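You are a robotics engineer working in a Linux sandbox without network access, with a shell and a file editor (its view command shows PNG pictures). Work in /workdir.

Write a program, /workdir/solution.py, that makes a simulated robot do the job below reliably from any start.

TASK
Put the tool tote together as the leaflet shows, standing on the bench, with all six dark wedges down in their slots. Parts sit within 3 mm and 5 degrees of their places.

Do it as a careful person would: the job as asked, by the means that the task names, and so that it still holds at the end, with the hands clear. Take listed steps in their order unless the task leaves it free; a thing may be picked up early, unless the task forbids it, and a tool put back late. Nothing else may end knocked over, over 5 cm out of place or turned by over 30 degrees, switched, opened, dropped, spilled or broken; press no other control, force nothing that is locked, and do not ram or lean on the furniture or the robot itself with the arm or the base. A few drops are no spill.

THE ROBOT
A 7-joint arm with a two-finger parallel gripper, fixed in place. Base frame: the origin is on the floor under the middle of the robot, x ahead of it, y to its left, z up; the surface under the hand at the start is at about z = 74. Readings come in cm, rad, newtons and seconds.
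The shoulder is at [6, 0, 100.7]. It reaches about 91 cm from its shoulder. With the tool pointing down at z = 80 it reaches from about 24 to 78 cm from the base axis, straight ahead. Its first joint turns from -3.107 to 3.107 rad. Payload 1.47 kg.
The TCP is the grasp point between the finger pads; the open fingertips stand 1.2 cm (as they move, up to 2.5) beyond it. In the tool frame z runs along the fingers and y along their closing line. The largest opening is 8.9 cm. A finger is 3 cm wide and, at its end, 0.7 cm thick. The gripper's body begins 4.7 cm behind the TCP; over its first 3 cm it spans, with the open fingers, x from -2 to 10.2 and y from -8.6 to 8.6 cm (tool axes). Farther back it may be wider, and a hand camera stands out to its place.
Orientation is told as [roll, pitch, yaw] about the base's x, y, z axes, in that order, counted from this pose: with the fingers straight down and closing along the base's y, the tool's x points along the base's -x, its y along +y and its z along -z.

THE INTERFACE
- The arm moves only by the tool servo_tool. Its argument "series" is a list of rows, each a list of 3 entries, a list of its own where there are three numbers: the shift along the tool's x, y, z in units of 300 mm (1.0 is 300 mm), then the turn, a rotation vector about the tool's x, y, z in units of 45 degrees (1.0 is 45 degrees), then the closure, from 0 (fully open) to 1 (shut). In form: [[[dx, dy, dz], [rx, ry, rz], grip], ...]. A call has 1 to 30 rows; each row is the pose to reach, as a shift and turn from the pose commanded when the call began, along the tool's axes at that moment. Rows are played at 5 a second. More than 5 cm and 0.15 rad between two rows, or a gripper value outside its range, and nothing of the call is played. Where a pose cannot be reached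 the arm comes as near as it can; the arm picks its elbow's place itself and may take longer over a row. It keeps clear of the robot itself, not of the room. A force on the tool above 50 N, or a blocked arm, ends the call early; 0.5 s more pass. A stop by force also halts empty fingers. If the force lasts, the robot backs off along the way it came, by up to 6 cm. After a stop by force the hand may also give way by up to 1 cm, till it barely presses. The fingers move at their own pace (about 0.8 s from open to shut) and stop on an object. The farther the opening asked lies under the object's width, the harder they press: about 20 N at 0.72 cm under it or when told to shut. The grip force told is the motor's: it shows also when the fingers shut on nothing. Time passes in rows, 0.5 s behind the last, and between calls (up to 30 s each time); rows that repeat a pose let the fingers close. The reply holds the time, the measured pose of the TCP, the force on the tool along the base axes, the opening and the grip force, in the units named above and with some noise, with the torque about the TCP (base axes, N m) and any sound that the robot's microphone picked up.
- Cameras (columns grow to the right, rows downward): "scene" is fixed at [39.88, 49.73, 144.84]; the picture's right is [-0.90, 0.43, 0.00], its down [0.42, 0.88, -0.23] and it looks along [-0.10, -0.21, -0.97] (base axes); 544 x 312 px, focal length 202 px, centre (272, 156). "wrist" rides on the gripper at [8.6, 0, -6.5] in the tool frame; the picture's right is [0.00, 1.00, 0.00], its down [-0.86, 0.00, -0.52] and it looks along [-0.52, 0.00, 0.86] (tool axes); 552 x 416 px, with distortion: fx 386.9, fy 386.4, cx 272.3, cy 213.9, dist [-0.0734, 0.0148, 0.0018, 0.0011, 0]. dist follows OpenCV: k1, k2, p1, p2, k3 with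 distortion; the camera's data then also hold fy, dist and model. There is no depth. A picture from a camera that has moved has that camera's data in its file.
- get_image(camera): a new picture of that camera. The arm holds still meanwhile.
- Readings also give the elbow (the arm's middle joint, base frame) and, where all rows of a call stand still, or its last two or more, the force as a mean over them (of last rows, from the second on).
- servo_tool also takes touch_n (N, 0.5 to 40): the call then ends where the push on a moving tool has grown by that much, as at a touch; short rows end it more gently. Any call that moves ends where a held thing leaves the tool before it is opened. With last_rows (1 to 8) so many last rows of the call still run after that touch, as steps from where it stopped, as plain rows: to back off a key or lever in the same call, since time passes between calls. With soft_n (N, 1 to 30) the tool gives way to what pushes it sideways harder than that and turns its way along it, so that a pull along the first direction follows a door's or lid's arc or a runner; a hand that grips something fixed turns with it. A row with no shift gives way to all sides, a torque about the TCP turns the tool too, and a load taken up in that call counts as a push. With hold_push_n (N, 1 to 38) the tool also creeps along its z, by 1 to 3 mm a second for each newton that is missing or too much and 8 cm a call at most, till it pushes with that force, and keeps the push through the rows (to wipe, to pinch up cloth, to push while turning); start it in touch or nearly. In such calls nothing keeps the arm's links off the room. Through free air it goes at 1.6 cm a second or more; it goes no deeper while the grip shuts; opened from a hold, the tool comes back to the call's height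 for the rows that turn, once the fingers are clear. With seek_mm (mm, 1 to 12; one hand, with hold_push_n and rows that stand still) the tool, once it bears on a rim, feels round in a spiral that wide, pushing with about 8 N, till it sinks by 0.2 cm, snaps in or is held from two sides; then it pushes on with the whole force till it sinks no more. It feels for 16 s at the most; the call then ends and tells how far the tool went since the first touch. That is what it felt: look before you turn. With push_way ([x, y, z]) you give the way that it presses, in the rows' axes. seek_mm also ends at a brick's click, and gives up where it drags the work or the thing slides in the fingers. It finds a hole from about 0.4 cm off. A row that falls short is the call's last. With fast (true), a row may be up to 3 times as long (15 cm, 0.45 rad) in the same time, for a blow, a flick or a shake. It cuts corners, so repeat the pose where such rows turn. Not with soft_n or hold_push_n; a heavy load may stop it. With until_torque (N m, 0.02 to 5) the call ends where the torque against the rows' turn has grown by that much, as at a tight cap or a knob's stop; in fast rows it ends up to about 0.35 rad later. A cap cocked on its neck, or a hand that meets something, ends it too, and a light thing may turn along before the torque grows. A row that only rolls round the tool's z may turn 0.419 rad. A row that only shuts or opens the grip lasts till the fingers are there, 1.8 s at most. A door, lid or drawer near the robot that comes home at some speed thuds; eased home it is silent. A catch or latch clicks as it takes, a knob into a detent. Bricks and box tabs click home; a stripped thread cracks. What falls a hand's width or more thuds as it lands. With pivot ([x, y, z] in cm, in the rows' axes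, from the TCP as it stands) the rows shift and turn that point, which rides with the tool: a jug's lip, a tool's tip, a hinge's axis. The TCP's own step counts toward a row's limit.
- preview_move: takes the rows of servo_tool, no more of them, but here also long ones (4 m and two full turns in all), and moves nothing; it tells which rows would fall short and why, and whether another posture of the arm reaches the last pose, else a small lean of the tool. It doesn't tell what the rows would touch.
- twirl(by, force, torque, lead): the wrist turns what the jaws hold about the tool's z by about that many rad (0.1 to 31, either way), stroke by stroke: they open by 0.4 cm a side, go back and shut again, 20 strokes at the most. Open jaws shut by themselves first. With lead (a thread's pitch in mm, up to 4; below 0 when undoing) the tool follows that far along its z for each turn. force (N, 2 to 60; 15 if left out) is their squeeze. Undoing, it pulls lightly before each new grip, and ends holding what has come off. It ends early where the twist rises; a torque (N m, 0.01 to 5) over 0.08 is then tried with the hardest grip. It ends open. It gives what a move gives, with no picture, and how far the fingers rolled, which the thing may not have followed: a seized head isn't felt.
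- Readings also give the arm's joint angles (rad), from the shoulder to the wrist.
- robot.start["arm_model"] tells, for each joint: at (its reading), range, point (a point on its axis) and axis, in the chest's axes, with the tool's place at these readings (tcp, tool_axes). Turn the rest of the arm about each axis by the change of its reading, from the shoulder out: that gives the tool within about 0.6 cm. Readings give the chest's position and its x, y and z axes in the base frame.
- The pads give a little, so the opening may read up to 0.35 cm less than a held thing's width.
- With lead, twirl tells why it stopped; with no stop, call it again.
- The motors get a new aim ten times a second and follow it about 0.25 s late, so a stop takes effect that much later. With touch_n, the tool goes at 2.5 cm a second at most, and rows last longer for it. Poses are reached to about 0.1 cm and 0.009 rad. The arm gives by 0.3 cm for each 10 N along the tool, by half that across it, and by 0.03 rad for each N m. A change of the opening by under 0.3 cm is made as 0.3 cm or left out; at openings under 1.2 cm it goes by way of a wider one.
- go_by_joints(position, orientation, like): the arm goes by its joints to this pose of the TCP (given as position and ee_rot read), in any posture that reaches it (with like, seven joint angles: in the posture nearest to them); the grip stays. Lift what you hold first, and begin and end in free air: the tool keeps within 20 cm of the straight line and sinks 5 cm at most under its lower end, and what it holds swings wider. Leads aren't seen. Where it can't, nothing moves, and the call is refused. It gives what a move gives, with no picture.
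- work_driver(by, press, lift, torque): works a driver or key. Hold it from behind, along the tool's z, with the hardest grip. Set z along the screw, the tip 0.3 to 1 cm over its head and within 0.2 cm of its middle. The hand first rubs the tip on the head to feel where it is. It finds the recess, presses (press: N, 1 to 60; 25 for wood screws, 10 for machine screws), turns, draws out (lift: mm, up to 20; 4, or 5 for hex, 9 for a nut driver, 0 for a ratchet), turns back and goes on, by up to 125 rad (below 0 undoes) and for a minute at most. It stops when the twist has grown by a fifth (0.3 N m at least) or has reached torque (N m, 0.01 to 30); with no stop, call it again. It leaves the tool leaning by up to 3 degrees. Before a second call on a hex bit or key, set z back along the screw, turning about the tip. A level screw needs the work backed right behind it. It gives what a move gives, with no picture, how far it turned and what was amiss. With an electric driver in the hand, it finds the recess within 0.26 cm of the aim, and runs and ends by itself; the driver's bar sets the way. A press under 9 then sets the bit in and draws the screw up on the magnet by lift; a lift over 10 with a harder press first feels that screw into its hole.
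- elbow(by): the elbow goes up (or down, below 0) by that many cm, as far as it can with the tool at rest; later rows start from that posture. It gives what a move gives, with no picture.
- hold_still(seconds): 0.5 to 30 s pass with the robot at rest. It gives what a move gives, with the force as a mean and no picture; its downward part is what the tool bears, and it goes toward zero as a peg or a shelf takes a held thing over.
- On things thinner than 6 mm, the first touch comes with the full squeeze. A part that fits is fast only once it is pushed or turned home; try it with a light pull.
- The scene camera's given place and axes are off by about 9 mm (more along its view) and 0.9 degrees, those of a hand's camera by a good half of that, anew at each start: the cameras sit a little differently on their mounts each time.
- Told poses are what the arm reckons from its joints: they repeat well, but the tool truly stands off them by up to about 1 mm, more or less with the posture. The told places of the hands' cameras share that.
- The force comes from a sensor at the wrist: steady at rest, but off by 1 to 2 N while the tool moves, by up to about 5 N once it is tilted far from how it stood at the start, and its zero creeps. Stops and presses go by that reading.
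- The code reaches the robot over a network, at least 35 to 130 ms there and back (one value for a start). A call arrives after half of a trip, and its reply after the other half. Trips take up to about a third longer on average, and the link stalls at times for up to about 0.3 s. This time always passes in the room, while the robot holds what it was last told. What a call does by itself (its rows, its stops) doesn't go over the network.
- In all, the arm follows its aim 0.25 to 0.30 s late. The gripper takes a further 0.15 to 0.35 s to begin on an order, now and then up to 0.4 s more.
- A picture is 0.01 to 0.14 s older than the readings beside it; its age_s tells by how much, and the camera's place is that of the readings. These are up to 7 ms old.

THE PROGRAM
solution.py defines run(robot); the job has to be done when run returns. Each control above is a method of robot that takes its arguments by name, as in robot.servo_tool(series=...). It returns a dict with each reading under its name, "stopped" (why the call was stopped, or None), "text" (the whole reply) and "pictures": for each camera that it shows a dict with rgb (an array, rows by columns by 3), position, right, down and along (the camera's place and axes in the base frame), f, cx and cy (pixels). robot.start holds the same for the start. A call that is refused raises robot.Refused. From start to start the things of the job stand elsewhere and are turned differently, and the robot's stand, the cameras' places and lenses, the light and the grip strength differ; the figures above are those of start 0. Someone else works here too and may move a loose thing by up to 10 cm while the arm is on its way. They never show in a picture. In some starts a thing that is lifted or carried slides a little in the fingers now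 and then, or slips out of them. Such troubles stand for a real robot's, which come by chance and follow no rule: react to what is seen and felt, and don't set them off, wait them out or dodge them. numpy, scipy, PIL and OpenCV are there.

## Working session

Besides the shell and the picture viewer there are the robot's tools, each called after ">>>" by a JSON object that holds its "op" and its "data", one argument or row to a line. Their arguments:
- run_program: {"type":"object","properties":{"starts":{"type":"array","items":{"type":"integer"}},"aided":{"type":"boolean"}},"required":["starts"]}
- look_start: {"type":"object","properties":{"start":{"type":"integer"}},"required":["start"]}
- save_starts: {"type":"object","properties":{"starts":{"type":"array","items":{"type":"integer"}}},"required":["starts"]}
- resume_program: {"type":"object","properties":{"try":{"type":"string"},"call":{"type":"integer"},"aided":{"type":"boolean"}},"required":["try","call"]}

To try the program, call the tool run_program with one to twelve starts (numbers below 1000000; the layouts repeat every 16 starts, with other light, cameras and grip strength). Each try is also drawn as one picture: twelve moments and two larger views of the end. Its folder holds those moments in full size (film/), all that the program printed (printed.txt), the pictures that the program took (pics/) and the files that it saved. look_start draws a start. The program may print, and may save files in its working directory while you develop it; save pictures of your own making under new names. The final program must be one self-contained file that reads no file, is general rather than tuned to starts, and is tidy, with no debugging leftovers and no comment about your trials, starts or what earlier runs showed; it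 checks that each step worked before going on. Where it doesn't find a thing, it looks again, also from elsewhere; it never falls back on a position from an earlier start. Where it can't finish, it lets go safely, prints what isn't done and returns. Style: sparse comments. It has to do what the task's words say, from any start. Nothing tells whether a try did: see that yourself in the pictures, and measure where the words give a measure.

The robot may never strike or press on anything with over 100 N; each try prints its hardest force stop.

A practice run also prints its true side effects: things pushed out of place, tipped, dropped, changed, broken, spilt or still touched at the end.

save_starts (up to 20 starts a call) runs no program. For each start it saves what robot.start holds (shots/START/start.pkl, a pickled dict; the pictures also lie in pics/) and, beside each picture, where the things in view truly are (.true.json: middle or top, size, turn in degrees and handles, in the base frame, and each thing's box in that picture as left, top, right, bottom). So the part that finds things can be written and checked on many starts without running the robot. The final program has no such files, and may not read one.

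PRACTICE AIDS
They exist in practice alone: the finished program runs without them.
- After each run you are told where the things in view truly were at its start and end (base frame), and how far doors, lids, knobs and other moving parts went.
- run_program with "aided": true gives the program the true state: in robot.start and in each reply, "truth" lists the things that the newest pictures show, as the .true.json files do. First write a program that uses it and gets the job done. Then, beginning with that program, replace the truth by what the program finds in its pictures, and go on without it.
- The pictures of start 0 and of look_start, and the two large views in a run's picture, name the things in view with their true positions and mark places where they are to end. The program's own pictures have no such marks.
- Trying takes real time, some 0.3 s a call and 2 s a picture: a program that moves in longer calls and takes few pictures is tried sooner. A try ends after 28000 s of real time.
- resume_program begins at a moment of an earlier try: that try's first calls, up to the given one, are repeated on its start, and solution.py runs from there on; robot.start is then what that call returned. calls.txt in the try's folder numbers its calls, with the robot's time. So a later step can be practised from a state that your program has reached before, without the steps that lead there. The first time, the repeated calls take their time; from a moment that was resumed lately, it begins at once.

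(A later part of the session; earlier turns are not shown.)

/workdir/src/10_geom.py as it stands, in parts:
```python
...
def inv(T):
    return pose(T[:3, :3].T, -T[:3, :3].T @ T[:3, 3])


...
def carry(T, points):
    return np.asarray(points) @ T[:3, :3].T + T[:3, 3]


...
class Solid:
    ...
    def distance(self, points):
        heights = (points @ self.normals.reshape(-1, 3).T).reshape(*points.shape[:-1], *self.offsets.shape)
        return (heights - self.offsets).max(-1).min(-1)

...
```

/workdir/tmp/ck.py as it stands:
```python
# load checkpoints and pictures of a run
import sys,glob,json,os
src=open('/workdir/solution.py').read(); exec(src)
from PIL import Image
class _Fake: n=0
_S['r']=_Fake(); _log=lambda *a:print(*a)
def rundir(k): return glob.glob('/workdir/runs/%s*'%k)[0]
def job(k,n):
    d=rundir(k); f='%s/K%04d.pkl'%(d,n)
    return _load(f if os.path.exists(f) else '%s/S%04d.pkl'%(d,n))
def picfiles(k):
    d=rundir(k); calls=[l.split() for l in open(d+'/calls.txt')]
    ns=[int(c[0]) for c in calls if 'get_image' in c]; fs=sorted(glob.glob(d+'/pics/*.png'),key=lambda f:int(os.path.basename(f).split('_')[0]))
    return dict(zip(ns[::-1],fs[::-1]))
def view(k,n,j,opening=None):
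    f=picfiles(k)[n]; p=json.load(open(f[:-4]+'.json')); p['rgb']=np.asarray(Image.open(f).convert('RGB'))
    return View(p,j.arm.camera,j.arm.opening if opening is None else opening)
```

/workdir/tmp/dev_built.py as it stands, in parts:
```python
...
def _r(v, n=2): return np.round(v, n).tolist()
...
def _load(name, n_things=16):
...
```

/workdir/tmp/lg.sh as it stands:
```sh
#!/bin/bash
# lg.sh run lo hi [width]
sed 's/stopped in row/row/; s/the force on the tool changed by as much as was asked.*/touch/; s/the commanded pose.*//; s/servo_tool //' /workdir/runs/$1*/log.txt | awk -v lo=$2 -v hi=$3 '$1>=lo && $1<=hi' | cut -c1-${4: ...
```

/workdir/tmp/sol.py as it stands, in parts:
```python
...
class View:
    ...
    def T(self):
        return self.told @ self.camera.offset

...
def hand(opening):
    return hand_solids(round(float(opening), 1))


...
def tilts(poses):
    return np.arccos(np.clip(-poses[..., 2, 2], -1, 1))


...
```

>>> {"op": "run_program", "data": {
  "starts": [238,240,246,247,248,249,250,251,252,253,254,255]
}}

```text
start 238: the program ran to its end; ended at 1960 s after 944 calls; force stops 0; side effects: none; picture: runs/029_start238/film.png
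truly, at the start (base frame, cm): tote bottom middle [46.8, 26.7, 76.0], turned 136.0 degrees; tote end middle [38.6, 53.4, 82.2], turned -39.0 degrees; tote end middle [61.6, 11.8, 82.2], turned 126.0 degrees; grooved side middle [30.0, 54.0, 76.7], turned 51.0 degrees; grooved side middle [68.1, 7.3, 76.7], turned 30.0 degrees; tote divider middle [14.8, 42.5, 76.0], turned 100.0 degrees; tote divider middle [51.7, 6.8, 76.0], turned 137.0 degrees; handle bar middle [56.3, 34.6, 74.8], turned 133.0 degrees; tusk wedge middle [44.1, 9.3, 76.1], turned 178.0 degrees; tusk wedge middle [29.3, 39.6, 76.1], turned -73.0 degrees; tusk wedge middle [33.6, 25.7, 76.1], turned -41.0 degrees; tusk wedge middle [17.8, 27.2, 76.1], turned -49.0 degrees; tusk wedge middle [36.3, 19.3, 76.1], turned 169.0 degrees; tusk wedge middle [43.8, 16.8, 76.1], turned 41.0 degrees
truly, at the end (base frame, cm): tote bottom middle [46.4, 27.0, 76.0], turned 137.0 degrees; tote end middle [38.4, 34.3, 82.2], turned -43.0 degrees; tote end middle [54.3, 19.6, 82.2], turned 137.0 degrees; grooved side middle [50.0, 31.2, 79.3], turned 137.0 degrees; grooved side middle [42.4, 23.0, 79.3], turned -43.0 degrees; tote divider middle [43.7, 29.4, 80.0], turned 47.0 degrees; tote divider middle [48.7, 24.8, 80.0], turned 47.0 degrees; handle bar middle [46.3, 27.0, 88.2], turned -43.0 degrees; tusk wedge middle [55.2, 18.7, 88.9], turned 137.0 degrees; tusk wedge middle [39.2, 37.1, 77.9], turned -43.0 degrees; tusk wedge middle [35.7, 33.3, 77.9], turned -43.0 degrees; tusk wedge middle [37.5, 35.2, 88.9], turned 137.0 degrees; key stand middle [32.7, 15.7, 75.4], turned -45.0 degrees; leaflet middle [69.9, 41.1, 87.3], turned -46.0 degrees
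Trying again: no grip on the wedge.
Trying again: the fingers met something.
Trying again: the fingers met something.
Trying again: the fingers met something.
Trying again: the fingers met something.
The tote is assembled.
seated 13 cpu 276

start 240: the program ran to its end; ended at 1344 s after 754 calls; force stops 0; side effects: none; picture: runs/029_start240/film.png
truly, at the start (base frame, cm): tote bottom middle [51.6, 35.4, 76.0], turned -54.0 degrees; tote end middle [37.3, 60.6, 82.2], turned -43.0 degrees; tote end middle [72.5, 29.3, 82.2], turned 135.0 degrees; grooved side middle [30.4, 65.2, 76.7], turned 42.0 degrees; grooved side middle [68.6, 17.5, 76.7], turned 48.0 degrees; tote divider middle [53.5, 48.0, 76.0], turned 138.0 degrees; tote divider middle [74.7, 8.4, 76.0], turned -147.0 degrees; handle bar middle [42.4, 28.4, 74.8], turned -50.0 degrees; tusk wedge middle [40.2, 53.1, 76.1], turned -76.0 degrees; tusk wedge middle [23.3, 46.3, 76.1], turned 10.0 degrees; tusk wedge middle [25.9, 43.2, 76.1], turned -35.0 degrees; tusk wedge middle [54.0, 15.2, 76.1], turned 167.0 degrees; tusk wedge middle [30.5, 46.4, 76.1], turned -154.0 degrees; tusk wedge middle [57.3, 9.5, 76.1], turned 5.0 degrees; key stand middle [36.2, 26.3, 75.4], turned -45.0 degrees
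truly, at the end (base frame, cm): tote bottom middle [52.0, 34.8, 76.0], turned -53.0 degrees; tote end middle [45.4, 43.4, 82.2], turned -53.0 degrees; tote end middle [58.5, 26.2, 82.2], turned 127.0 degrees; grooved side middle [47.4, 31.6, 79.3], turned -53.0 degrees; grooved side middle [56.4, 38.4, 79.3], turned 127.0 degrees; tote divider middle [49.8, 37.6, 80.0], turned 37.0 degrees; tote divider middle [54.0, 32.3, 80.0], turned -143.0 degrees; handle bar middle [52.0, 34.9, 88.2], turned 127.0 degrees; tusk wedge middle [46.7, 46.0, 77.9], turned -53.0 degrees; tusk wedge middle [42.6, 42.9, 77.9], turned -53.0 degrees; tusk wedge middle [44.6, 44.5, 88.9], turned 127.0 degrees; leaflet middle [64.6, 62.5, 87.3], turned -51.0 degrees; key stand middle [36.2, 26.3, 75.4], turned -45.0 degrees
Trying again: things have moved.
The tote is assembled.
seated 13 cpu 188

start 246: the program ran to its end; ended at 1548 s after 839 calls; force stops 0; side effects: none; picture: runs/029_start246/film.png
truly, at the start (base frame, cm): tote bottom middle [47.2, 5.7, 76.0], turned -91.0 degrees; tote end middle [55.4, 27.7, 82.2], turned -77.0 degrees; tote end middle [56.8, -15.5, 82.2], turned 96.0 degrees; grooved side middle [49.3, 35.7, 76.7], turned 1.0 degrees; grooved side middle [38.9, -29.5, 76.7], turned -9.0 degrees; tote divider middle [56.3, 3.4, 76.0], turned 82.0 degrees; tote divider middle [71.4, -31.3, 76.0], turned 35.0 degrees; handle bar middle [36.8, -0.7, 74.8], turned -90.0 degrees; tusk wedge middle [31.8, 33.1, 76.1], turned 127.0 degrees; tusk wedge middle [24.6, -2.7, 76.1], turned 43.0 degrees; tusk wedge middle [58.7, 12.5, 76.1], turned -35.0 degrees; tusk wedge middle [39.1, 24.6, 76.1], turned 142.0 degrees; tusk wedge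 middle [32.4, 27.1, 76.1], turned 64.0 degrees; tusk wedge middle [41.0, -15.1, 76.1], turned 135.0 degrees; key stand middle [29.2, 3.0, 75.4], turned -90.0 degrees; leaflet middle [74.4, 13.3, 87.3], turned -91.0 degrees
truly, at the end (base frame, cm): tote bottom middle [46.9, 5.4, 76.0], turned -92.0 degrees; tote end middle [47.2, 16.1, 82.2], turned -92.0 degrees; tote end middle [46.5, -5.4, 82.2], turned 88.0 degrees; grooved side middle [52.5, 5.2, 79.3], turned 88.0 degrees; grooved side middle [41.3, 5.6, 79.3], turned -92.0 degrees; tote divider middle [46.8, 2.0, 80.0], turned -2.0 degrees; tote divider middle [47.0, 8.8, 80.0], turned -2.0 degrees; handle bar middle [46.8, 5.3, 88.2], turned 88.0 degrees; tusk wedge middle [47.2, 17.4, 88.9], turned 88.0 degrees; tusk wedge middle [49.9, 17.4, 77.9], turned -92.0 degrees; tusk wedge middle [44.7, 17.6, 77.9], turned 88.0 degrees; leaflet middle [74.4, 13.3, 87.3], turned -91.0 degrees; key stand middle [29.2, 3.0, 75.4], turned -90.0 degrees
The tote is assembled.
seated 13 cpu 153

start 247: the program ran to its end; ended at 1486 s after 809 calls; force stops 0; side effects: none; picture: runs/029_start247/film.png
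truly, at the start (base frame, cm): tote bottom middle [49.3, 42.3, 76.0], turned -49.0 degrees; tote end middle [24.8, 57.6, 82.2], turned -38.0 degrees; tote end middle [70.0, 31.8, 82.2], turned 139.0 degrees; grooved side middle [28.4, 69.8, 76.7], turned 44.0 degrees; grooved side middle [74.2, 26.5, 76.7], turned 57.0 degrees; tote divider middle [35.4, 43.4, 76.0], turned -40.0 degrees; tote divider middle [60.2, 17.7, 76.0], turned -69.0 degrees; handle bar middle [32.9, 31.8, 74.8], turned -46.0 degrees; tusk wedge middle [26.6, 44.2, 76.1], turned -58.0 degrees; tusk wedge middle [19.6, 44.8, 76.1], turned 128.0 degrees; tusk wedge middle [9.8, 57.5, 76.1], turned -118.0 degrees; tusk wedge middle [46.9, 30.6, 76.1], turned 16.0 degrees; tusk wedge middle [40.2, 33.4, 76.1], turned -48.0 degrees; tusk wedge middle [49.8, 15.6, 76.1], turned 12.0 degrees; key stand middle [29.1, 26.3, 75.4], turned -45.0 degrees
truly, at the end (base frame, cm): tote bottom middle [49.2, 42.0, 76.0], turned -49.0 degrees; tote end middle [42.1, 50.2, 82.2], turned -49.0 degrees; tote end middle [56.2, 33.8, 82.2], turned 131.0 degrees; grooved side middle [44.9, 38.4, 79.3], turned -49.0 degrees; grooved side middle [53.4, 45.7, 79.3], turned 131.0 degrees; tote divider middle [46.9, 44.6, 80.0], turned 41.0 degrees; tote divider middle [51.3, 39.5, 80.0], turned -139.0 degrees; handle bar middle [49.2, 42.0, 88.2], turned -49.0 degrees; tusk wedge middle [39.3, 49.5, 77.9], turned -49.0 degrees; tusk wedge middle [43.2, 52.9, 77.9], turned 131.0 degrees; tusk wedge middle [41.3, 51.2, 88.9], turned -49.0 degrees; tusk wedge middle [57.1, 32.9, 88.9], turned -49.0 degrees; leaflet middle [60.5, 58.3, 87.3], turned -45.0 degrees; key stand middle [29.1, 26.3, 75.4], turned -45.0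 degrees
The tote is assembled.
seated 13 cpu 170

start 248: the program ran to its end; ended at 1578 s after 824 calls; force stops 0; side effects: none; picture: runs/029_start248/film.png
truly, at the start (base frame, cm): tote bottom middle [51.7, 41.2, 76.0], turned 110.0 degrees; tote end middle [36.0, 53.1, 82.2], turned -47.0 degrees; tote end middle [72.7, 21.8, 82.2], turned 135.0 degrees; grooved side middle [33.9, 59.7, 76.7], turned 50.0 degrees; grooved side middle [72.3, 13.2, 76.7], turned 43.0 degrees; tote divider middle [28.3, 61.6, 76.0], turned -154.0 degrees; tote divider middle [70.6, 0.0, 76.0], turned -88.0 degrees; handle bar middle [46.4, 24.8, 74.8], turned -50.0 degrees; tusk wedge middle [55.1, 9.4, 76.1], turned -169.0 degrees; tusk wedge middle [61.8, 12.3, 76.1], turned -22.0 degrees; tusk wedge middle [30.8, 41.4, 76.1], turned -43.0 degrees; tusk wedge middle [60.4, 19.1, 76.1], turned -146.0 degrees; tusk wedge middle [57.4, 4.0, 76.1], turned -135.0 degrees; tusk wedge middle [74.0, 8.1, 76.1], turned 73.0 degrees; key stand middle [39.7, 22.8, 75.4], turned -45.0 degrees
truly, at the end (base frame, cm): tote bottom middle [51.8, 40.9, 76.0], turned 128.0 degrees; tote end middle [45.2, 49.4, 82.2], turned -52.0 degrees; tote end middle [58.4, 32.3, 82.2], turned 128.0 degrees; grooved side middle [56.2, 44.3, 79.3], turned 128.0 degrees; grooved side middle [47.4, 37.4, 79.3], turned -52.0 degrees; tote divider middle [49.7, 43.6, 80.0], turned -142.0 degrees; tote divider middle [53.9, 38.2, 80.0], turned -142.0 degrees; handle bar middle [51.8, 40.8, 88.2], turned 128.0 degrees; tusk wedge middle [42.3, 48.9, 77.9], turned -52.0 degrees; tusk wedge middle [46.4, 52.1, 77.9], turned -52.0 degrees; tusk wedge middle [44.3, 50.4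, 88.9], turned 128.0 degrees; leaflet middle [77.5, 49.4, 87.3], turned -40.0 degrees; key stand middle [39.7, 22.8, 75.4], turned -45.0 degrees
Trying again: things have moved.
Trying again: the divider has slid in the fingers.
Trying again: the divider slipped out.
Trying again: stopped on the way.
The tote is assembled.
seated 13 cpu 182

start 249: the program ran to its end; ended at 1404 s after 768 calls; force stops 0; side effects: none; picture: runs/029_start249/film.png
truly, at the start (base frame, cm): tote bottom middle [53.1, -9.2, 76.0], turned 117.0 degrees; tote end middle [51.0, 15.3, 82.2], turned -89.0 degrees; tote end middle [51.0, -30.4, 82.2], turned 108.0 degrees; grooved side middle [38.1, 23.0, 76.7], turned -4.0 degrees; grooved side middle [54.0, -39.4, 76.7], turned -1.0 degrees; tote divider middle [47.5, 9.4, 76.0], turned 14.0 degrees; tote divider middle [50.8, -43.9, 76.0], turned 16.0 degrees; handle bar middle [38.6, -20.0, 74.8], turned -91.0 degrees; tusk wedge middle [32.8, 15.0, 76.1], turned -46.0 degrees; tusk wedge middle [39.1, 9.6, 76.1], turned 137.0 degrees; tusk wedge middle [28.5, -35.9, 76.1], turned 124.0 degrees; tusk wedge middle [34.1, -18.4, 76.1], turned -144.0 degrees; tusk wedge middle [34.3, 10.5, 76.1], turned 82.0 degrees; tusk wedge middle [35.5, -44.8, 76.1], turned -35.0 degrees; key stand middle [29.2, -7.0, 75.4], turned -90.0 degrees
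truly, at the end (base frame, cm): tote bottom middle [52.4, -9.5, 76.0], turned 109.0 degrees; tote end middle [48.9, 0.8, 82.2], turned -71.0 degrees; tote end middle [55.9, -19.7, 82.2], turned 109.0 degrees; grooved side middle [47.2, -11.5, 79.3], turned -71.0 degrees; grooved side middle [57.8, -7.8, 79.3], turned 109.0 degrees; tote divider middle [51.3, -6.4, 80.0], turned 19.0 degrees; tote divider middle [53.5, -12.8, 80.0], turned 19.0 degrees; handle bar middle [52.4, -9.5, 88.2], turned 109.0 degrees; tusk wedge middle [48.4, 1.9, 88.9], turned 109.0 degrees; leaflet middle [77.9, -10.4, 87.3], turned -91.0 degrees; key stand middle [29.2, -7.0, 75.4], turned -90.0 degrees
The tote is assembled.
seated 13 cpu 179

start 250: the program ran to its end; ended at 1508 s after 825 calls; force stops 0; side effects: none; picture: runs/029_start250/film.png
truly, at the start (base frame, cm): tote bottom middle [39.9, 39.6, 76.0], turned -37.0 degrees; tote end middle [27.4, 57.5, 82.2], turned -15.0 degrees; tote end middle [59.8, 31.9, 82.2], turned 143.0 degrees; grooved side middle [28.2, 71.8, 76.7], turned 33.0 degrees; grooved side middle [57.4, 16.5, 76.7], turned 34.0 degrees; tote divider middle [13.6, 60.6, 76.0], turned -28.0 degrees; tote divider middle [83.4, 26.7, 76.0], turned 77.0 degrees; handle bar middle [29.5, 35.5, 74.8], turned -45.0 degrees; tusk wedge middle [37.9, 61.5, 76.1], turned 36.0 degrees; tusk wedge middle [9.5, 50.1, 76.1], turned 171.0 degrees; tusk wedge middle [41.0, 11.7, 76.1], turned 127.0 degrees; tusk wedge middle [54.3, 42.1, 76.1], turned -14.0 degrees; tusk wedge middle [38.7, 15.5, 76.1], turned -136.0 degrees; tusk wedge middle [9.1, 44.3, 76.1], turned 109.0 degrees; key stand middle [25.6, 29.9, 75.4], turned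 -45.0 degrees
truly, at the end (base frame, cm): tote bottom middle [39.7, 39.5, 76.0], turned -36.0 degrees; tote end middle [31.0, 45.9, 82.2], turned -35.0 degrees; tote end middle [48.4, 33.1, 82.2], turned 143.0 degrees; grooved side middle [42.9, 44.2, 79.2], turned 144.0 degrees; grooved side middle [36.4, 35.0, 79.3], turned -36.0 degrees; tote divider middle [37.0, 41.6, 80.0], turned 55.0 degrees; tote divider middle [42.4, 37.6, 80.0], turned -125.0 degrees; handle bar middle [39.7, 39.5, 88.2], turned 144.0 degrees; tusk wedge middle [30.0, 46.7, 88.9], turned 144.0 degrees; key stand middle [25.6, 29.9, 75.4], turned -45.0 degrees; leaflet middle [59.7, 62.0, 87.3], turned -40.0 degrees
Trying again: things have moved.
Trying again: things have moved.
The tote is assembled.
seated 13 cpu 169

start 251: the program ran to its end; ended at 1980 s after 995 calls; force stops 0; side effects: none; picture: runs/029_start251/film.png
truly, at the start (base frame, cm): tote bottom middle [41.5, 33.1, 76.0], turned -48.0 degrees; tote end middle [32.5, 58.5, 82.2], turned -51.0 degrees; tote end middle [58.9, 22.2, 82.2], turned 121.0 degrees; grooved side middle [27.2, 61.8, 76.7], turned 44.0 degrees; grooved side middle [66.1, 15.3, 76.7], turned 56.0 degrees; tote divider middle [16.8, 41.3, 76.0], turned 2.0 degrees; tote divider middle [79.0, 8.4, 76.0], turned 115.0 degrees; handle bar middle [34.3, 24.9, 74.8], turned -43.0 degrees; tusk wedge middle [25.8, 16.3, 76.1], turned 106.0 degrees; tusk wedge middle [45.9, 49.2, 76.1], turned 161.0 degrees; tusk wedge middle [47.8, 12.0, 76.1], turned 39.0 degrees; tusk wedge middle [42.2, 45.1, 76.1], turned -154.0 degrees; tusk wedge middle [50.9, 7.7, 76.1], turned -90.0 degrees; tusk wedge middle [21.8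, 20.3, 76.1], turned 82.0 degrees; key stand middle [29.1, 19.2, 75.4], turned -45.0 degrees
truly, at the end (base frame, cm): tote bottom middle [41.4, 33.1, 76.0], turned -48.0 degrees; tote end middle [34.2, 41.1, 82.2], turned -48.0 degrees; tote end middle [48.7, 25.1, 82.2], turned 132.0 degrees; grooved side middle [37.3, 29.3, 79.3], turned -48.0 degrees; grooved side middle [45.6, 36.9, 79.3], turned 132.0 degrees; tote divider middle [39.1, 35.6, 80.0], turned 42.0 degrees; tote divider middle [43.7, 30.6, 80.0], turned -138.0 degrees; handle bar middle [41.4, 33.1, 88.2], turned 132.0 degrees; tusk wedge middle [49.5, 24.1, 88.9], turned 132.0 degrees; tusk wedge middle [33.3, 42.1, 88.9], turned 132.0 degrees; tusk wedge middle [35.2, 43.9, 77.9], turned -48.0 degrees; key stand middle [29.1, 19.2, 75.4], turned -45.0 degrees; leaflet middle [60.9, 58.4, 87.3], turned -46.0 degrees
Trying again: the wedge slipped out.
Trying again: the wedge slipped out.
Trying again: the side has slid in the fingers.
Trying again: the handle bar slipped out.
Trying again: the fingers met something.
Trying again: the fingers met something.
The tote is assembled.
seated 13 cpu 238

start 252: the program ran to its end; ended at 1575 s after 864 calls; force stops 0; side effects: none; picture: runs/029_start252/film.png
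truly, at the start (base frame, cm): tote bottom middle [44.9, 37.1, 76.0], turned 123.0 degrees; tote end middle [25.6, 51.9, 82.2], turned -51.0 degrees; tote end middle [55.5, 13.3, 82.2], turned 125.0 degrees; grooved side middle [21.8, 54.9, 76.7], turned 45.0 degrees; grooved side middle [64.1, 10.9, 76.7], turned 43.0 degrees; tote divider middle [21.8, 64.0, 76.0], turned -135.0 degrees; tote divider middle [74.2, 2.4, 76.0], turned 180.0 degrees; handle bar middle [34.0, 30.9, 74.8], turned -52.0 degrees; tusk wedge middle [14.4, 38.6, 76.1], turned -133.0 degrees; tusk wedge middle [24.0, 17.5, 76.1], turned 175.0 degrees; tusk wedge middle [44.4, 15.3, 76.1], turned 126.0 degrees; tusk wedge middle [45.0, 1.4, 76.1], turned 143.0 degrees; tusk wedge middle [66.3, 19.5, 76.1], turned -77.0 degrees; tusk wedge middle [51.0, 0.6, 76.1], turned -144.0 degrees; key stand middle [29.1, 19.2, 75.4], turned -45.0 degrees
truly, at the end (base frame, cm): tote bottom middle [44.8, 37.0, 76.0], turned 123.0 degrees; tote end middle [39.1, 46.1, 82.2], turned -57.0 degrees; tote end middle [50.6, 28.0, 82.2], turned 123.0 degrees; grooved side middle [49.6, 40.0, 79.3], turned 123.0 degrees; grooved side middle [40.2, 33.9, 79.3], turned -57.0 degrees; tote divider middle [43.1, 39.8, 80.0], turned -147.0 degrees; tote divider middle [46.7, 34.1, 80.0], turned -147.0 degrees; handle bar middle [44.9, 37.0, 88.2], turned -57.0 degrees; tusk wedge middle [36.1, 45.8, 77.9], turned -57.0 degrees; tusk wedge middle [38.3, 47.2, 88.9], turned 123.0 degrees; tusk wedge middle [40.5, 48.6, 77.9], turned -57.0 degrees; leaflet middle [55.6, 58.5, 87.3], turned -37.0 degrees; key stand middle [29.1, 19.2, 75.4], turned -45.0 degrees
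Trying again: the end sticks.
Trying again: the side has slid in the fingers.
Trying again: the wedge slipped out.
The tote is assembled.
seated 13 cpu 210

start 253: the program ran to its end; ended at 1817 s after 956 calls; force stops 0; side effects: none; picture: runs/029_start253/film.png
truly, at the start (base frame, cm): tote bottom middle [47.1, 32.6, 76.0], turned 134.0 degrees; tote end middle [32.1, 47.3, 82.2], turned -56.0 degrees; tote end middle [62.6, 21.7, 82.2], turned 123.0 degrees; grooved side middle [21.8, 59.8, 76.7], turned 64.0 degrees; grooved side middle [70.0, 18.3, 76.7], turned 42.0 degrees; tote divider middle [15.8, 40.7, 76.0], turned 134.0 degrees; tote divider middle [79.4, 11.5, 76.0], turned -8.0 degrees; handle bar middle [34.1, 24.2, 74.8], turned -45.0 degrees; tusk wedge middle [12.8, 37.0, 76.1], turned 73.0 degrees; tusk wedge middle [47.5, 10.7, 76.1], turned -26.0 degrees; tusk wedge middle [56.4, 11.4, 76.1], turned -75.0 degrees; tusk wedge middle [57.0, 35.0, 76.1], turned -83.0 degrees; tusk wedge middle [30.6, 35.5, 76.1], turned 113.0 degrees
truly, at the end (base frame, cm): tote bottom middle [47.3, 32.2, 76.0], turned 135.0 degrees; tote end middle [39.6, 39.9, 82.2], turned -45.0 degrees; tote end middle [54.9, 24.5, 82.2], turned 135.0 degrees; grooved side middle [43.3, 28.2, 79.3], turned -45.0 degrees; grooved side middle [51.3, 36.1, 79.3], turned 135.0 degrees; tote divider middle [44.9, 34.5, 80.0], turned 45.0 degrees; tote divider middle [49.7, 29.7, 80.0], turned -135.0 degrees; handle bar middle [47.3, 32.2, 88.2], turned -45.0 degrees; tusk wedge middle [38.7, 40.8, 88.9], turned -45.0 degrees; tusk wedge middle [40.5, 42.6, 77.9], turned -45.0 degrees; leaflet middle [57.5, 55.9, 87.3], turned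 -48.0 degrees; key stand middle [29.1, 19.2, 75.4], turned -45.0 degrees
Trying again: the wedge slipped out.
Trying again: the handle bar slipped out.
Trying again: things have moved.
The tote is assembled.
seated 13 cpu 210

start 254: the program ran to its end; ended at 1510 s after 824 calls; force stops 0; side effects: none; picture: runs/029_start254/film.png
truly, at the start (base frame, cm): tote bottom middle [46.8, 26.7, 76.0], turned 136.0 degrees; tote end middle [38.6, 53.4, 82.2], turned -39.0 degrees; tote end middle [61.6, 11.8, 82.2], turned 126.0 degrees; grooved side middle [30.0, 54.0, 76.7], turned 51.0 degrees; grooved side middle [68.1, 7.3, 76.7], turned 30.0 degrees; tote divider middle [14.8, 42.5, 76.0], turned 100.0 degrees; tote divider middle [51.7, 6.8, 76.0], turned 137.0 degrees; handle bar middle [56.3, 34.6, 74.8], turned 133.0 degrees; tusk wedge middle [44.1, 9.3, 76.1], turned 178.0 degrees; tusk wedge middle [29.3, 39.6, 76.1], turned -73.0 degrees; tusk wedge middle [33.6, 25.7, 76.1], turned -41.0 degrees; tusk wedge middle [17.8, 27.2, 76.1], turned -49.0 degrees; tusk wedge middle [36.3, 19.3, 76.1], turned 169.0 degrees; tusk wedge middle [43.8, 16.8, 76.1], turned 41.0 degrees; key stand middle [32.7, 15.7, 75.4], turned -45.0 degrees
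truly, at the end (base frame, cm): tote bottom middle [46.6, 26.5, 76.0], turned 136.0 degrees; tote end middle [38.7, 34.0, 82.2], turned -43.0 degrees; tote end middle [54.4, 19.0, 82.2], turned 136.0 degrees; grooved side middle [50.4, 30.6, 79.3], turned 136.0 degrees; grooved side middle [42.7, 22.4, 79.3], turned -44.0 degrees; tote divider middle [44.1, 28.9, 80.0], turned 47.0 degrees; tote divider middle [49.0, 24.2, 80.0], turned -133.0 degrees; handle bar middle [46.6, 26.5, 88.2], turned -44.0 degrees; tusk wedge middle [37.8, 34.9, 88.9], turned 137.0 degrees; tusk wedge middle [36.0, 33.0, 77.9], turned -44.0 degrees; tusk wedge middle [39.6, 36.8, 77.9], turned -43.0 degrees; tusk wedge middle [55.3, 18.1, 88.9], turned 137.0 degrees; key stand middle [32.7, 15.7, 75.4], turned -45.0 degrees; leaflet middle [69.9, 41.1, 87.3], turned -46.0 degrees
The tote is assembled.
seated 13 cpu 179

start 255: the program ran to its end; ended at 2094 s after 1038 calls; force stops 0; side effects: none; picture: runs/029_start255/film.png
truly, at the start (base frame, cm): tote bottom middle [46.8, 38.0, 76.0], turned -43.0 degrees; tote end middle [32.9, 63.9, 82.2], turned -41.0 degrees; tote end middle [57.7, 23.8, 82.2], turned 136.0 degrees; grooved side middle [21.6, 59.4, 76.7], turned 46.0 degrees; grooved side middle [56.6, 12.3, 76.7], turned 59.0 degrees; tote divider middle [34.6, 78.3, 76.0], turned 177.0 degrees; tote divider middle [80.2, 24.8, 76.0], turned 65.0 degrees; handle bar middle [33.3, 33.8, 74.8], turned -47.0 degrees; tusk wedge middle [12.5, 36.4, 76.1], turned 162.0 degrees; tusk wedge middle [9.6, 52.5, 76.1], turned 51.0 degrees; tusk wedge middle [24.4, 56.6, 76.1], turned 16.0 degrees; tusk wedge middle [37.8, 54.0, 76.1], turned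 4.0 degrees; tusk wedge middle [16.7, 44.3, 76.1], turned -128.0 degrees; tusk wedge middle [69.0, 9.0, 76.1], turned -97.0 degrees; key stand middle [29.1, 26.3, 75.4], turned -45.0 degrees
truly, at the end (base frame, cm): tote bottom middle [46.2, 37.3, 76.0], turned -45.0 degrees; tote end middle [38.5, 44.9, 82.2], turned -45.0 degrees; tote end middle [53.9, 29.7, 82.2], turned 135.0 degrees; grooved side middle [42.2, 33.3, 79.3], turned 135.0 degrees; grooved side middle [50.1, 41.3, 79.3], turned 135.0 degrees; tote divider middle [43.7, 39.6, 80.0], turned -135.0 degrees; tote divider middle [48.6, 34.9, 80.0], turned 45.0 degrees; handle bar middle [46.2, 37.3, 88.2], turned -45.0 degrees; tusk wedge middle [37.6, 45.8, 88.9], turned 135.0 degrees; tusk wedge middle [54.8, 28.8, 88.9], turned 135.0 degrees; tusk wedge middle [39.4, 47.7, 77.9], turned -45.0 degrees; leaflet middle [65.2, 53.3, 87.3], turned -47.0 degrees; key stand middle [29.1, 26.3, 75.4], turned -45.0 degrees
Trying again: the handle bar slipped out.
Trying again: the wedge slipped out.
Trying again: no grip on the wedge.
Trying again: no grip on the wedge.
Trying again: no grip on the wedge.
Trying again: the side slipped out.
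Trying again: the handle bar slipped out.
The tote is assembled.
seated 13 cpu 250
```

```bash
cd /workdir && cp -r src tmp/src_029 && cp solution.py tmp/solution_029_dev.py && ls runs/029_start238 | grep -v "^[SKL]" | head -20; ls runs/029_start238/film; bash tmp/lg.sh 029_start238 0 3000 170 | grep "TROUBLE\|take wedge" | tail -22
```

```text
calls.txt
film
film.png
log.txt
pics
printed.txt
solution.py
00_0s.png
01_53s.png
02_127s.png
03_215s.png
04_310s.png
05_485s.png
06_669s.png
07_968s.png
08_1136s.png
09_1399s.png
10_1638s.png
11_1960s.png
  50 take wedge [36.3, 19.4, 76.0] G [-0.6, 0.0, 4.35] tilt 0.0 w 2.4 goal [48.5, -1.0, 73.9]
  70 take wedge [44.2, 9.3, 76.0] G [-0.6, 0.0, 4.75] tilt 0.4 w 2.4 goal [8.0, 39.5, 73.9]
  77 TROUBLE no grip on the wedge
  87 take wedge [33.6, 25.8, 76.0] G [0.6, 0.0, 4.35] tilt 0.0 w 2.4 goal [8.0, 39.5, 73.9]
 163 take wedge [29.4, 39.6, 76.0] G [-0.6, 0.0, 4.35] tilt 0.0 w 2.4 goal [29.0, 42.5, 73.9]
 257 take wedge [17.8, 27.2, 76.0] G [1.66, 0.0, 4.77] tilt 0.26 w 2.4 goal 0.7
 288 take wedge [29.1, 42.6, 76.0] G [1.66, 0.0, 4.77] tilt 0.26 w 2.4 goal 0.7
 323 take wedge [48.4, -0.7, 76.0] G [1.66, 0.0, 4.77] tilt 0.26 w 2.4 goal 0.7
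 383 take wedge [7.9, 39.6, 76.0] G [1.66, 0.0, 4.77] tilt 0.26 w 2.4 goal 0.7
 757 take wedge [44.1, 9.2, 76.0] G [0.6, 0.0, 5.6] tilt 0.02 w 2.4 goal 0.7
 792 take wedge [43.8, 16.8, 76.0] G [0.0, 0.0, 5.6] tilt 0.0 w 1.2 goal 0.7
 799 TROUBLE the fingers met something
 808 take wedge [43.8, 16.9, 76.0] G [0.0, 0.0, 5.6] tilt 0.01 w 1.2 goal 0.7
 816 TROUBLE the fingers met something
 825 take wedge [43.8, 16.9, 76.0] G [0.0, 0.0, 5.6] tilt 0.0 w 1.2 goal 0.7
 830 TROUBLE the fingers met something
 838 take wedge [43.8, 16.9, 76.0] G [0.0, 0.0, 5.75] tilt 0.01 w 1.2 goal 0.7
 843 TROUBLE the fingers met something
 866 take wedge [43.8, 16.9, 76.0] G [-0.15, 0.0, 4.34] tilt 0.23 w 2.4 goal [59.0, 6.5, 73.9]
 890 take wedge [59.2, 6.5, 76.0] G [1.2, 0.0, 4.35] tilt 0.0 w 2.4 goal 0.7
```

View /workdir/runs/029_start255/film.png

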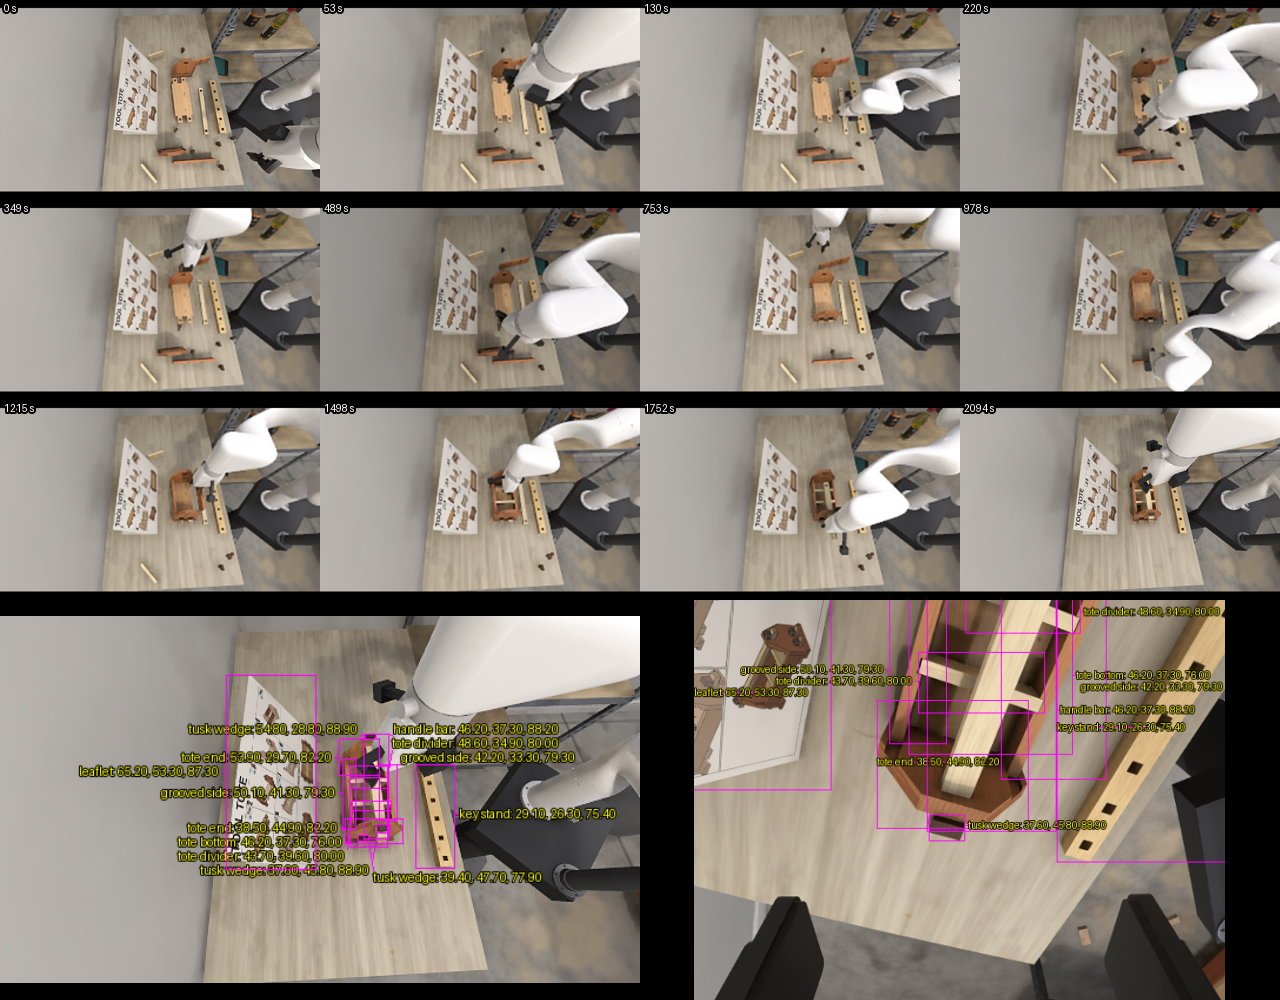

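```bash
cd /workdir && bash tmp/lg.sh 029_start238 68 90 190; bash tmp/lg.sh 029_start238 790 830 190; sed -n '797,800p' runs/029_start238/calls.txt | cut -c1-300
```

```text
  70 look  tote 0.00/0 [46.8, 26.77, 73.87]  
  70 == next end done 0 clock 179.4 cpu 62
  70 take wedge [44.2, 9.3, 76.0] G [-0.6, 0.0, 4.75] tilt 0.4 w 2.4 goal [8.0, 39.5, 73.9]
  73 look  tote 0.69/12 [46.8, 26.77, 73.87]  
  77 TROUBLE no grip on the wedge
  77 == next end done 0 clock 194.9 cpu 63
  77 find wedge [44.1, 9.3, 76.0]
  87   cand [(0.79, 125, [44.1, 9.3, 75.9], [0.0, 0.0, 1.0]), (0.78, 132, [44.1, 9.3, 76.0], [-0.0, -0.0, 1.0]), (0.78, 132, [44.1, 9.3, 76.0], [-0.0, -0.0, 1.0])] cpu 65
  87   found [44.1, 9.3, 75.9] up [0.0, 0.02, 1.0]
  87 take wedge [33.6, 25.8, 76.0] G [0.6, 0.0, 4.35] tilt 0.0 w 2.4 goal [8.0, 39.5, 73.9]
 792 look  tote 0.77/496 [46.38, 27.01, 73.88] [-0.0, -0.0] 
 792 check True False [0.02, -0.01, -0.01] [-0.0, -0.0, 0.0]
 792 == next wedge done 12 clock 1523.8 cpu 186
 792 take wedge [43.8, 16.8, 76.0] G [0.0, 0.0, 5.6] tilt 0.0 w 1.2 goal 0.7
 797 look  tote 0.77/159 [46.37, 27.05, 73.84] [0.0, 0.0] 
 798   ! row 9: touch
 799 TROUBLE the fingers met something
 799 == next wedge done 12 clock 1544.5 cpu 187
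 799 find wedge [43.8, 16.8, 76.0]
 808   cand [(0.77, 137, [43.8, 16.9, 76.0], [-0.0, 0.0, 1.0]), (0.75, 141, [43.8, 16.9, 76.0], [0.0, -0.0, 1.0]), (0.75, 141, [43.8, 16.9, 76.0], [0.0, -0.0, 1.0])] cpu 189
 808   found [43.8, 16.9, 76.0] up [-0.0, 0.01, 1.0]
 808 check True False [-0.03, 0.04, 0.0] [-0.0, 0.0, 0.0]
 808 take wedge [43.8, 16.9, 76.0] G [0.0, 0.0, 5.6] tilt 0.01 w 1.2 goal 0.7
 814 look  tote 0.82/169 [46.41, 27.06, 73.85] [-0.0, 0.0] 
 815   ! row 9: touch
 816 TROUBLE the fingers met something
 816 == next wedge done 12 clock 1612.8 cpu 202
 816 find wedge [43.8, 16.9, 76.0]
 825   cand [(0.78, 142, [43.8, 16.9, 76.0], [-0.0, -0.0, 1.0]), (0.77, 142, [43.8, 16.9, 76.0], [-0.0, -0.0, 1.0]), (0.77, 142, [43.8, 16.9, 76.0], [0.0, -0.0, 1.0])] cpu 203
 825   found [43.8, 16.9, 76.0] up [0.0, -0.0, 1.0]
 825 check True False [-0.02, 0.04, 0.0] [-0.0, 0.0, -0.0]
 825 take wedge [43.8, 16.9, 76.0] G [0.0, 0.0, 5.6] tilt 0.0 w 1.2 goal 0.7
 828 look  tote 0.73/288 [46.35, 27.03, 73.95] [0.0, -0.0] 
 829   ! row 9: touch
 830 TROUBLE the fingers met something
 830 == next wedge done 12 clock 1669.6 cpu 215
 830 find wedge [43.7, 16.9, 76.0]
797 1539.0 s get_image
798 1542.7 s servo_tool
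799 1544.5 s servo_tool
800 1550.3 s servo_tool
```

```bash
cd /workdir && for s in 248 251 252 255 250; do echo == $s; bash tmp/lg.sh 029_start$s 0 3000 170 | grep "TROUBLE"; done
```

```text
== 248
  64 TROUBLE things have moved
 421 TROUBLE the divider has slid in the fingers
 447 TROUBLE the divider slipped out
 521 TROUBLE stopped on the way
== 251
 106 TROUBLE the wedge slipped out
 241 TROUBLE the wedge slipped out
 393 TROUBLE the side has slid in the fingers
 650 TROUBLE the handle bar slipped out
 846 TROUBLE the fingers met something
 889 TROUBLE the fingers met something
== 252
 112 TROUBLE the end sticks
 370 TROUBLE the side has slid in the fingers
 771 TROUBLE the wedge slipped out
== 255
  46 TROUBLE the handle bar slipped out
  67 TROUBLE the wedge slipped out
 152 TROUBLE no grip on the wedge
 171 TROUBLE no grip on the wedge
 189 TROUBLE no grip on the wedge
 476 TROUBLE the side slipped out
 786 TROUBLE the handle bar slipped out
== 250
 676 TROUBLE things have moved
 728 TROUBLE things have moved
```

```bash
cd /workdir && bash tmp/lg.sh 029_start255 140 215 190; grep -n "def finger_blocks" -B8 -A14 src/10_geom.py; cat > tmp/b15.py <<'EOF'
exec(open('/workdir/tmp/ck.py').read())
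_log=lambda *a:0
for k,n in ('029_start238',799),('029_start238',830),('029_start251',846),('029_start251',889):
    j=_load(rundir(k)+'/S%04d.pkl'%n); T=j.bumps[-1]; op=j.arm.opening
    print(k,n,'opening',op,'tilt',_r(tilts(T)),_r(T[:3,3]))
    for t in j.things:
        for nm,sol in zip(('fing','body'),hand(op)):
            P=carry(inv(T)@t.T,t.shape.skin); d=sol.distance(P)
            if d.min()<1.2: print('  ',t.shape.name,nm,_r(d.min()),'at tool',_r(P[d.argmin()]))
EOF
export OMP_NUM_THREADS=1; python3 tmp/b15.py
```

```text
 142   creep True steps 7 of 0.7 F [1.0, 1.1, 1.2, 1.3, 1.6, 1.5, 1.6, 1.7]
 145 look  tote 0.91/111 [46.36, 38.22, 73.89]  
 145 check True False [-0.03, -0.01, 0.0] [0.0, -0.0, -0.002]
 145 == next end done 1 clock 349.0 cpu 62
 145 take wedge [37.3, 51.1, 74.5] G [-1.95, 0.0, 3.2] tilt 0.0 w 2.4 goal [23.0, 47.0, 74.5]
 148 look  tote 0.83/60 [46.46, 38.24, 73.89]  
 152 TROUBLE no grip on the wedge
 152 == next end done 1 clock 369.2 cpu 66
 152 find wedge [37.3, 51.1, 74.5]
 162   cand [(0.79, 91, [37.3, 51.1, 74.5], [-1.0, -0.0, 0.0]), (0.79, 92, [37.3, 51.1, 74.5], [-1.0, 0.0, 0.0]), (0.79, 90, [37.3, 51.1, 74.5], [-1.0, 0.0, 0.0])] cpu 68
 162   found [37.3, 51.1, 74.5] up [-1.0, 0.0, 0.0]
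 162 take wedge [37.3, 51.1, 74.5] G [-1.95, 0.0, 3.2] tilt 0.0 w 2.4 goal [21.5, 42.5, 74.5]
 167 look  tote 0.82/58 [46.37, 38.15, 73.91]  
 171 TROUBLE no grip on the wedge
 171 == next end done 1 clock 427.6 cpu 72
 171 find wedge [37.3, 51.1, 74.5]
 181   cand [(0.82, 87, [37.3, 51.1, 74.5], [-1.0, -0.0, 0.0]), (0.8, 86, [37.3, 51.1, 74.5], [-1.0, -0.0, 0.0]), (0.8, 87, [37.3, 51.1, 74.5], [-1.0, 0.0, -0.0])] cpu 74
 181   found [37.3, 51.1, 74.5] up [-1.0, -0.0, 0.0]
 181 take wedge [37.3, 51.1, 74.5] G [-2.16, 0.0, 3.52] tilt 0.13 w 2.4 goal [70.0, 18.0, 74.5]
 185 look  tote 0.89/249 [46.29, 38.19, 73.91]  
 189 TROUBLE no grip on the wedge
 189 == next end done 1 clock 477.8 cpu 77
 189 find wedge [37.2, 51.2, 74.5]
 198   cand [(0.79, 86, [37.3, 51.1, 74.5], [-1.0, -0.0, 0.0]), (0.78, 85, [37.3, 51.1, 74.5], [-1.0, 0.0, -0.0]), (0.77, 84, [37.3, 51.1, 74.5], [-1.0, -0.0, 0.0])] cpu 79
 198   found [37.3, 51.1, 74.5] up [-1.0, 0.0, -0.01]
 198 take wedge [37.3, 51.1, 74.5] G [-1.95, 0.0, 2.6] tilt 0.01 w 2.4 goal [7.5, 42.0, 74.5]
 202 look  tote 0.87/257 [45.97, 37.9, 73.9]  
 205 look held 0.00/0 d[0.07, 0.0, 0.05] r[0.0, 0.004, 0.0] tote 0.91/157 [46.05, 37.87, 73.94]  
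 205   opening 2.4
 205 set_down
 205   route OLD 36 5 top 10.6
 210 look held 0.73/111 d[0.03, 0.0, 0.05] r[0.0, 0.004, -0.001] tote 0.00/0 [46.05, 37.87, 73.89]  
029_start238 799 opening 2.61 tilt 0.0 [43.81, 16.84, 79.47]
   end body 0.83 at tool [-4.63, 5.45, -8.13]
   side fing 0.3 at tool [1.15, 2.95, 0.72]
   side body 1.17 at tool [2.69, 2.83, -2.36]
   divider fing 1.06 at tool [2.02, 3.71, 0.97]
   divider body 1.17 at tool [2.61, 3.66, -2.37]
   wedge fing 0.7 at tool [-1.2, -0.6, 2.73]
029_start238 830 opening 2.64 tilt 0.0 [43.73, 16.88, 79.47]
   end body 0.87 at tool [4.67, -5.52, -8.25]
   side fing 0.27 at tool [-1.12, -2.92, -2.48]
   side body 1.06 at tool [-2.75, -3.55, -2.48]
   divider fing 1.02 at tool [-2.1, -3.67, 1.52]
   divider body 1.05 at tool [-2.69, -3.61, -2.48]
   wedge fing 0.7 at tool [1.2, 0.6, 2.73]
029_start251 846 opening 3.76 tilt 0.13 [28.91, 45.17, 76.68]
   handle bar body 1.02 at tool [-4.82, -0.07, -10.03]
   wedge fing 0.7 at tool [-0.25, -1.2, 2.89]
029_start251 889 opening 3.79 tilt 0.13 [28.91, 45.14, 76.69]
   handle bar body 0.94 at tool [-4.74, 0.07, -10.04]
   wedge fing 0.7 at tool [0.41, -1.2, 2.8]
```

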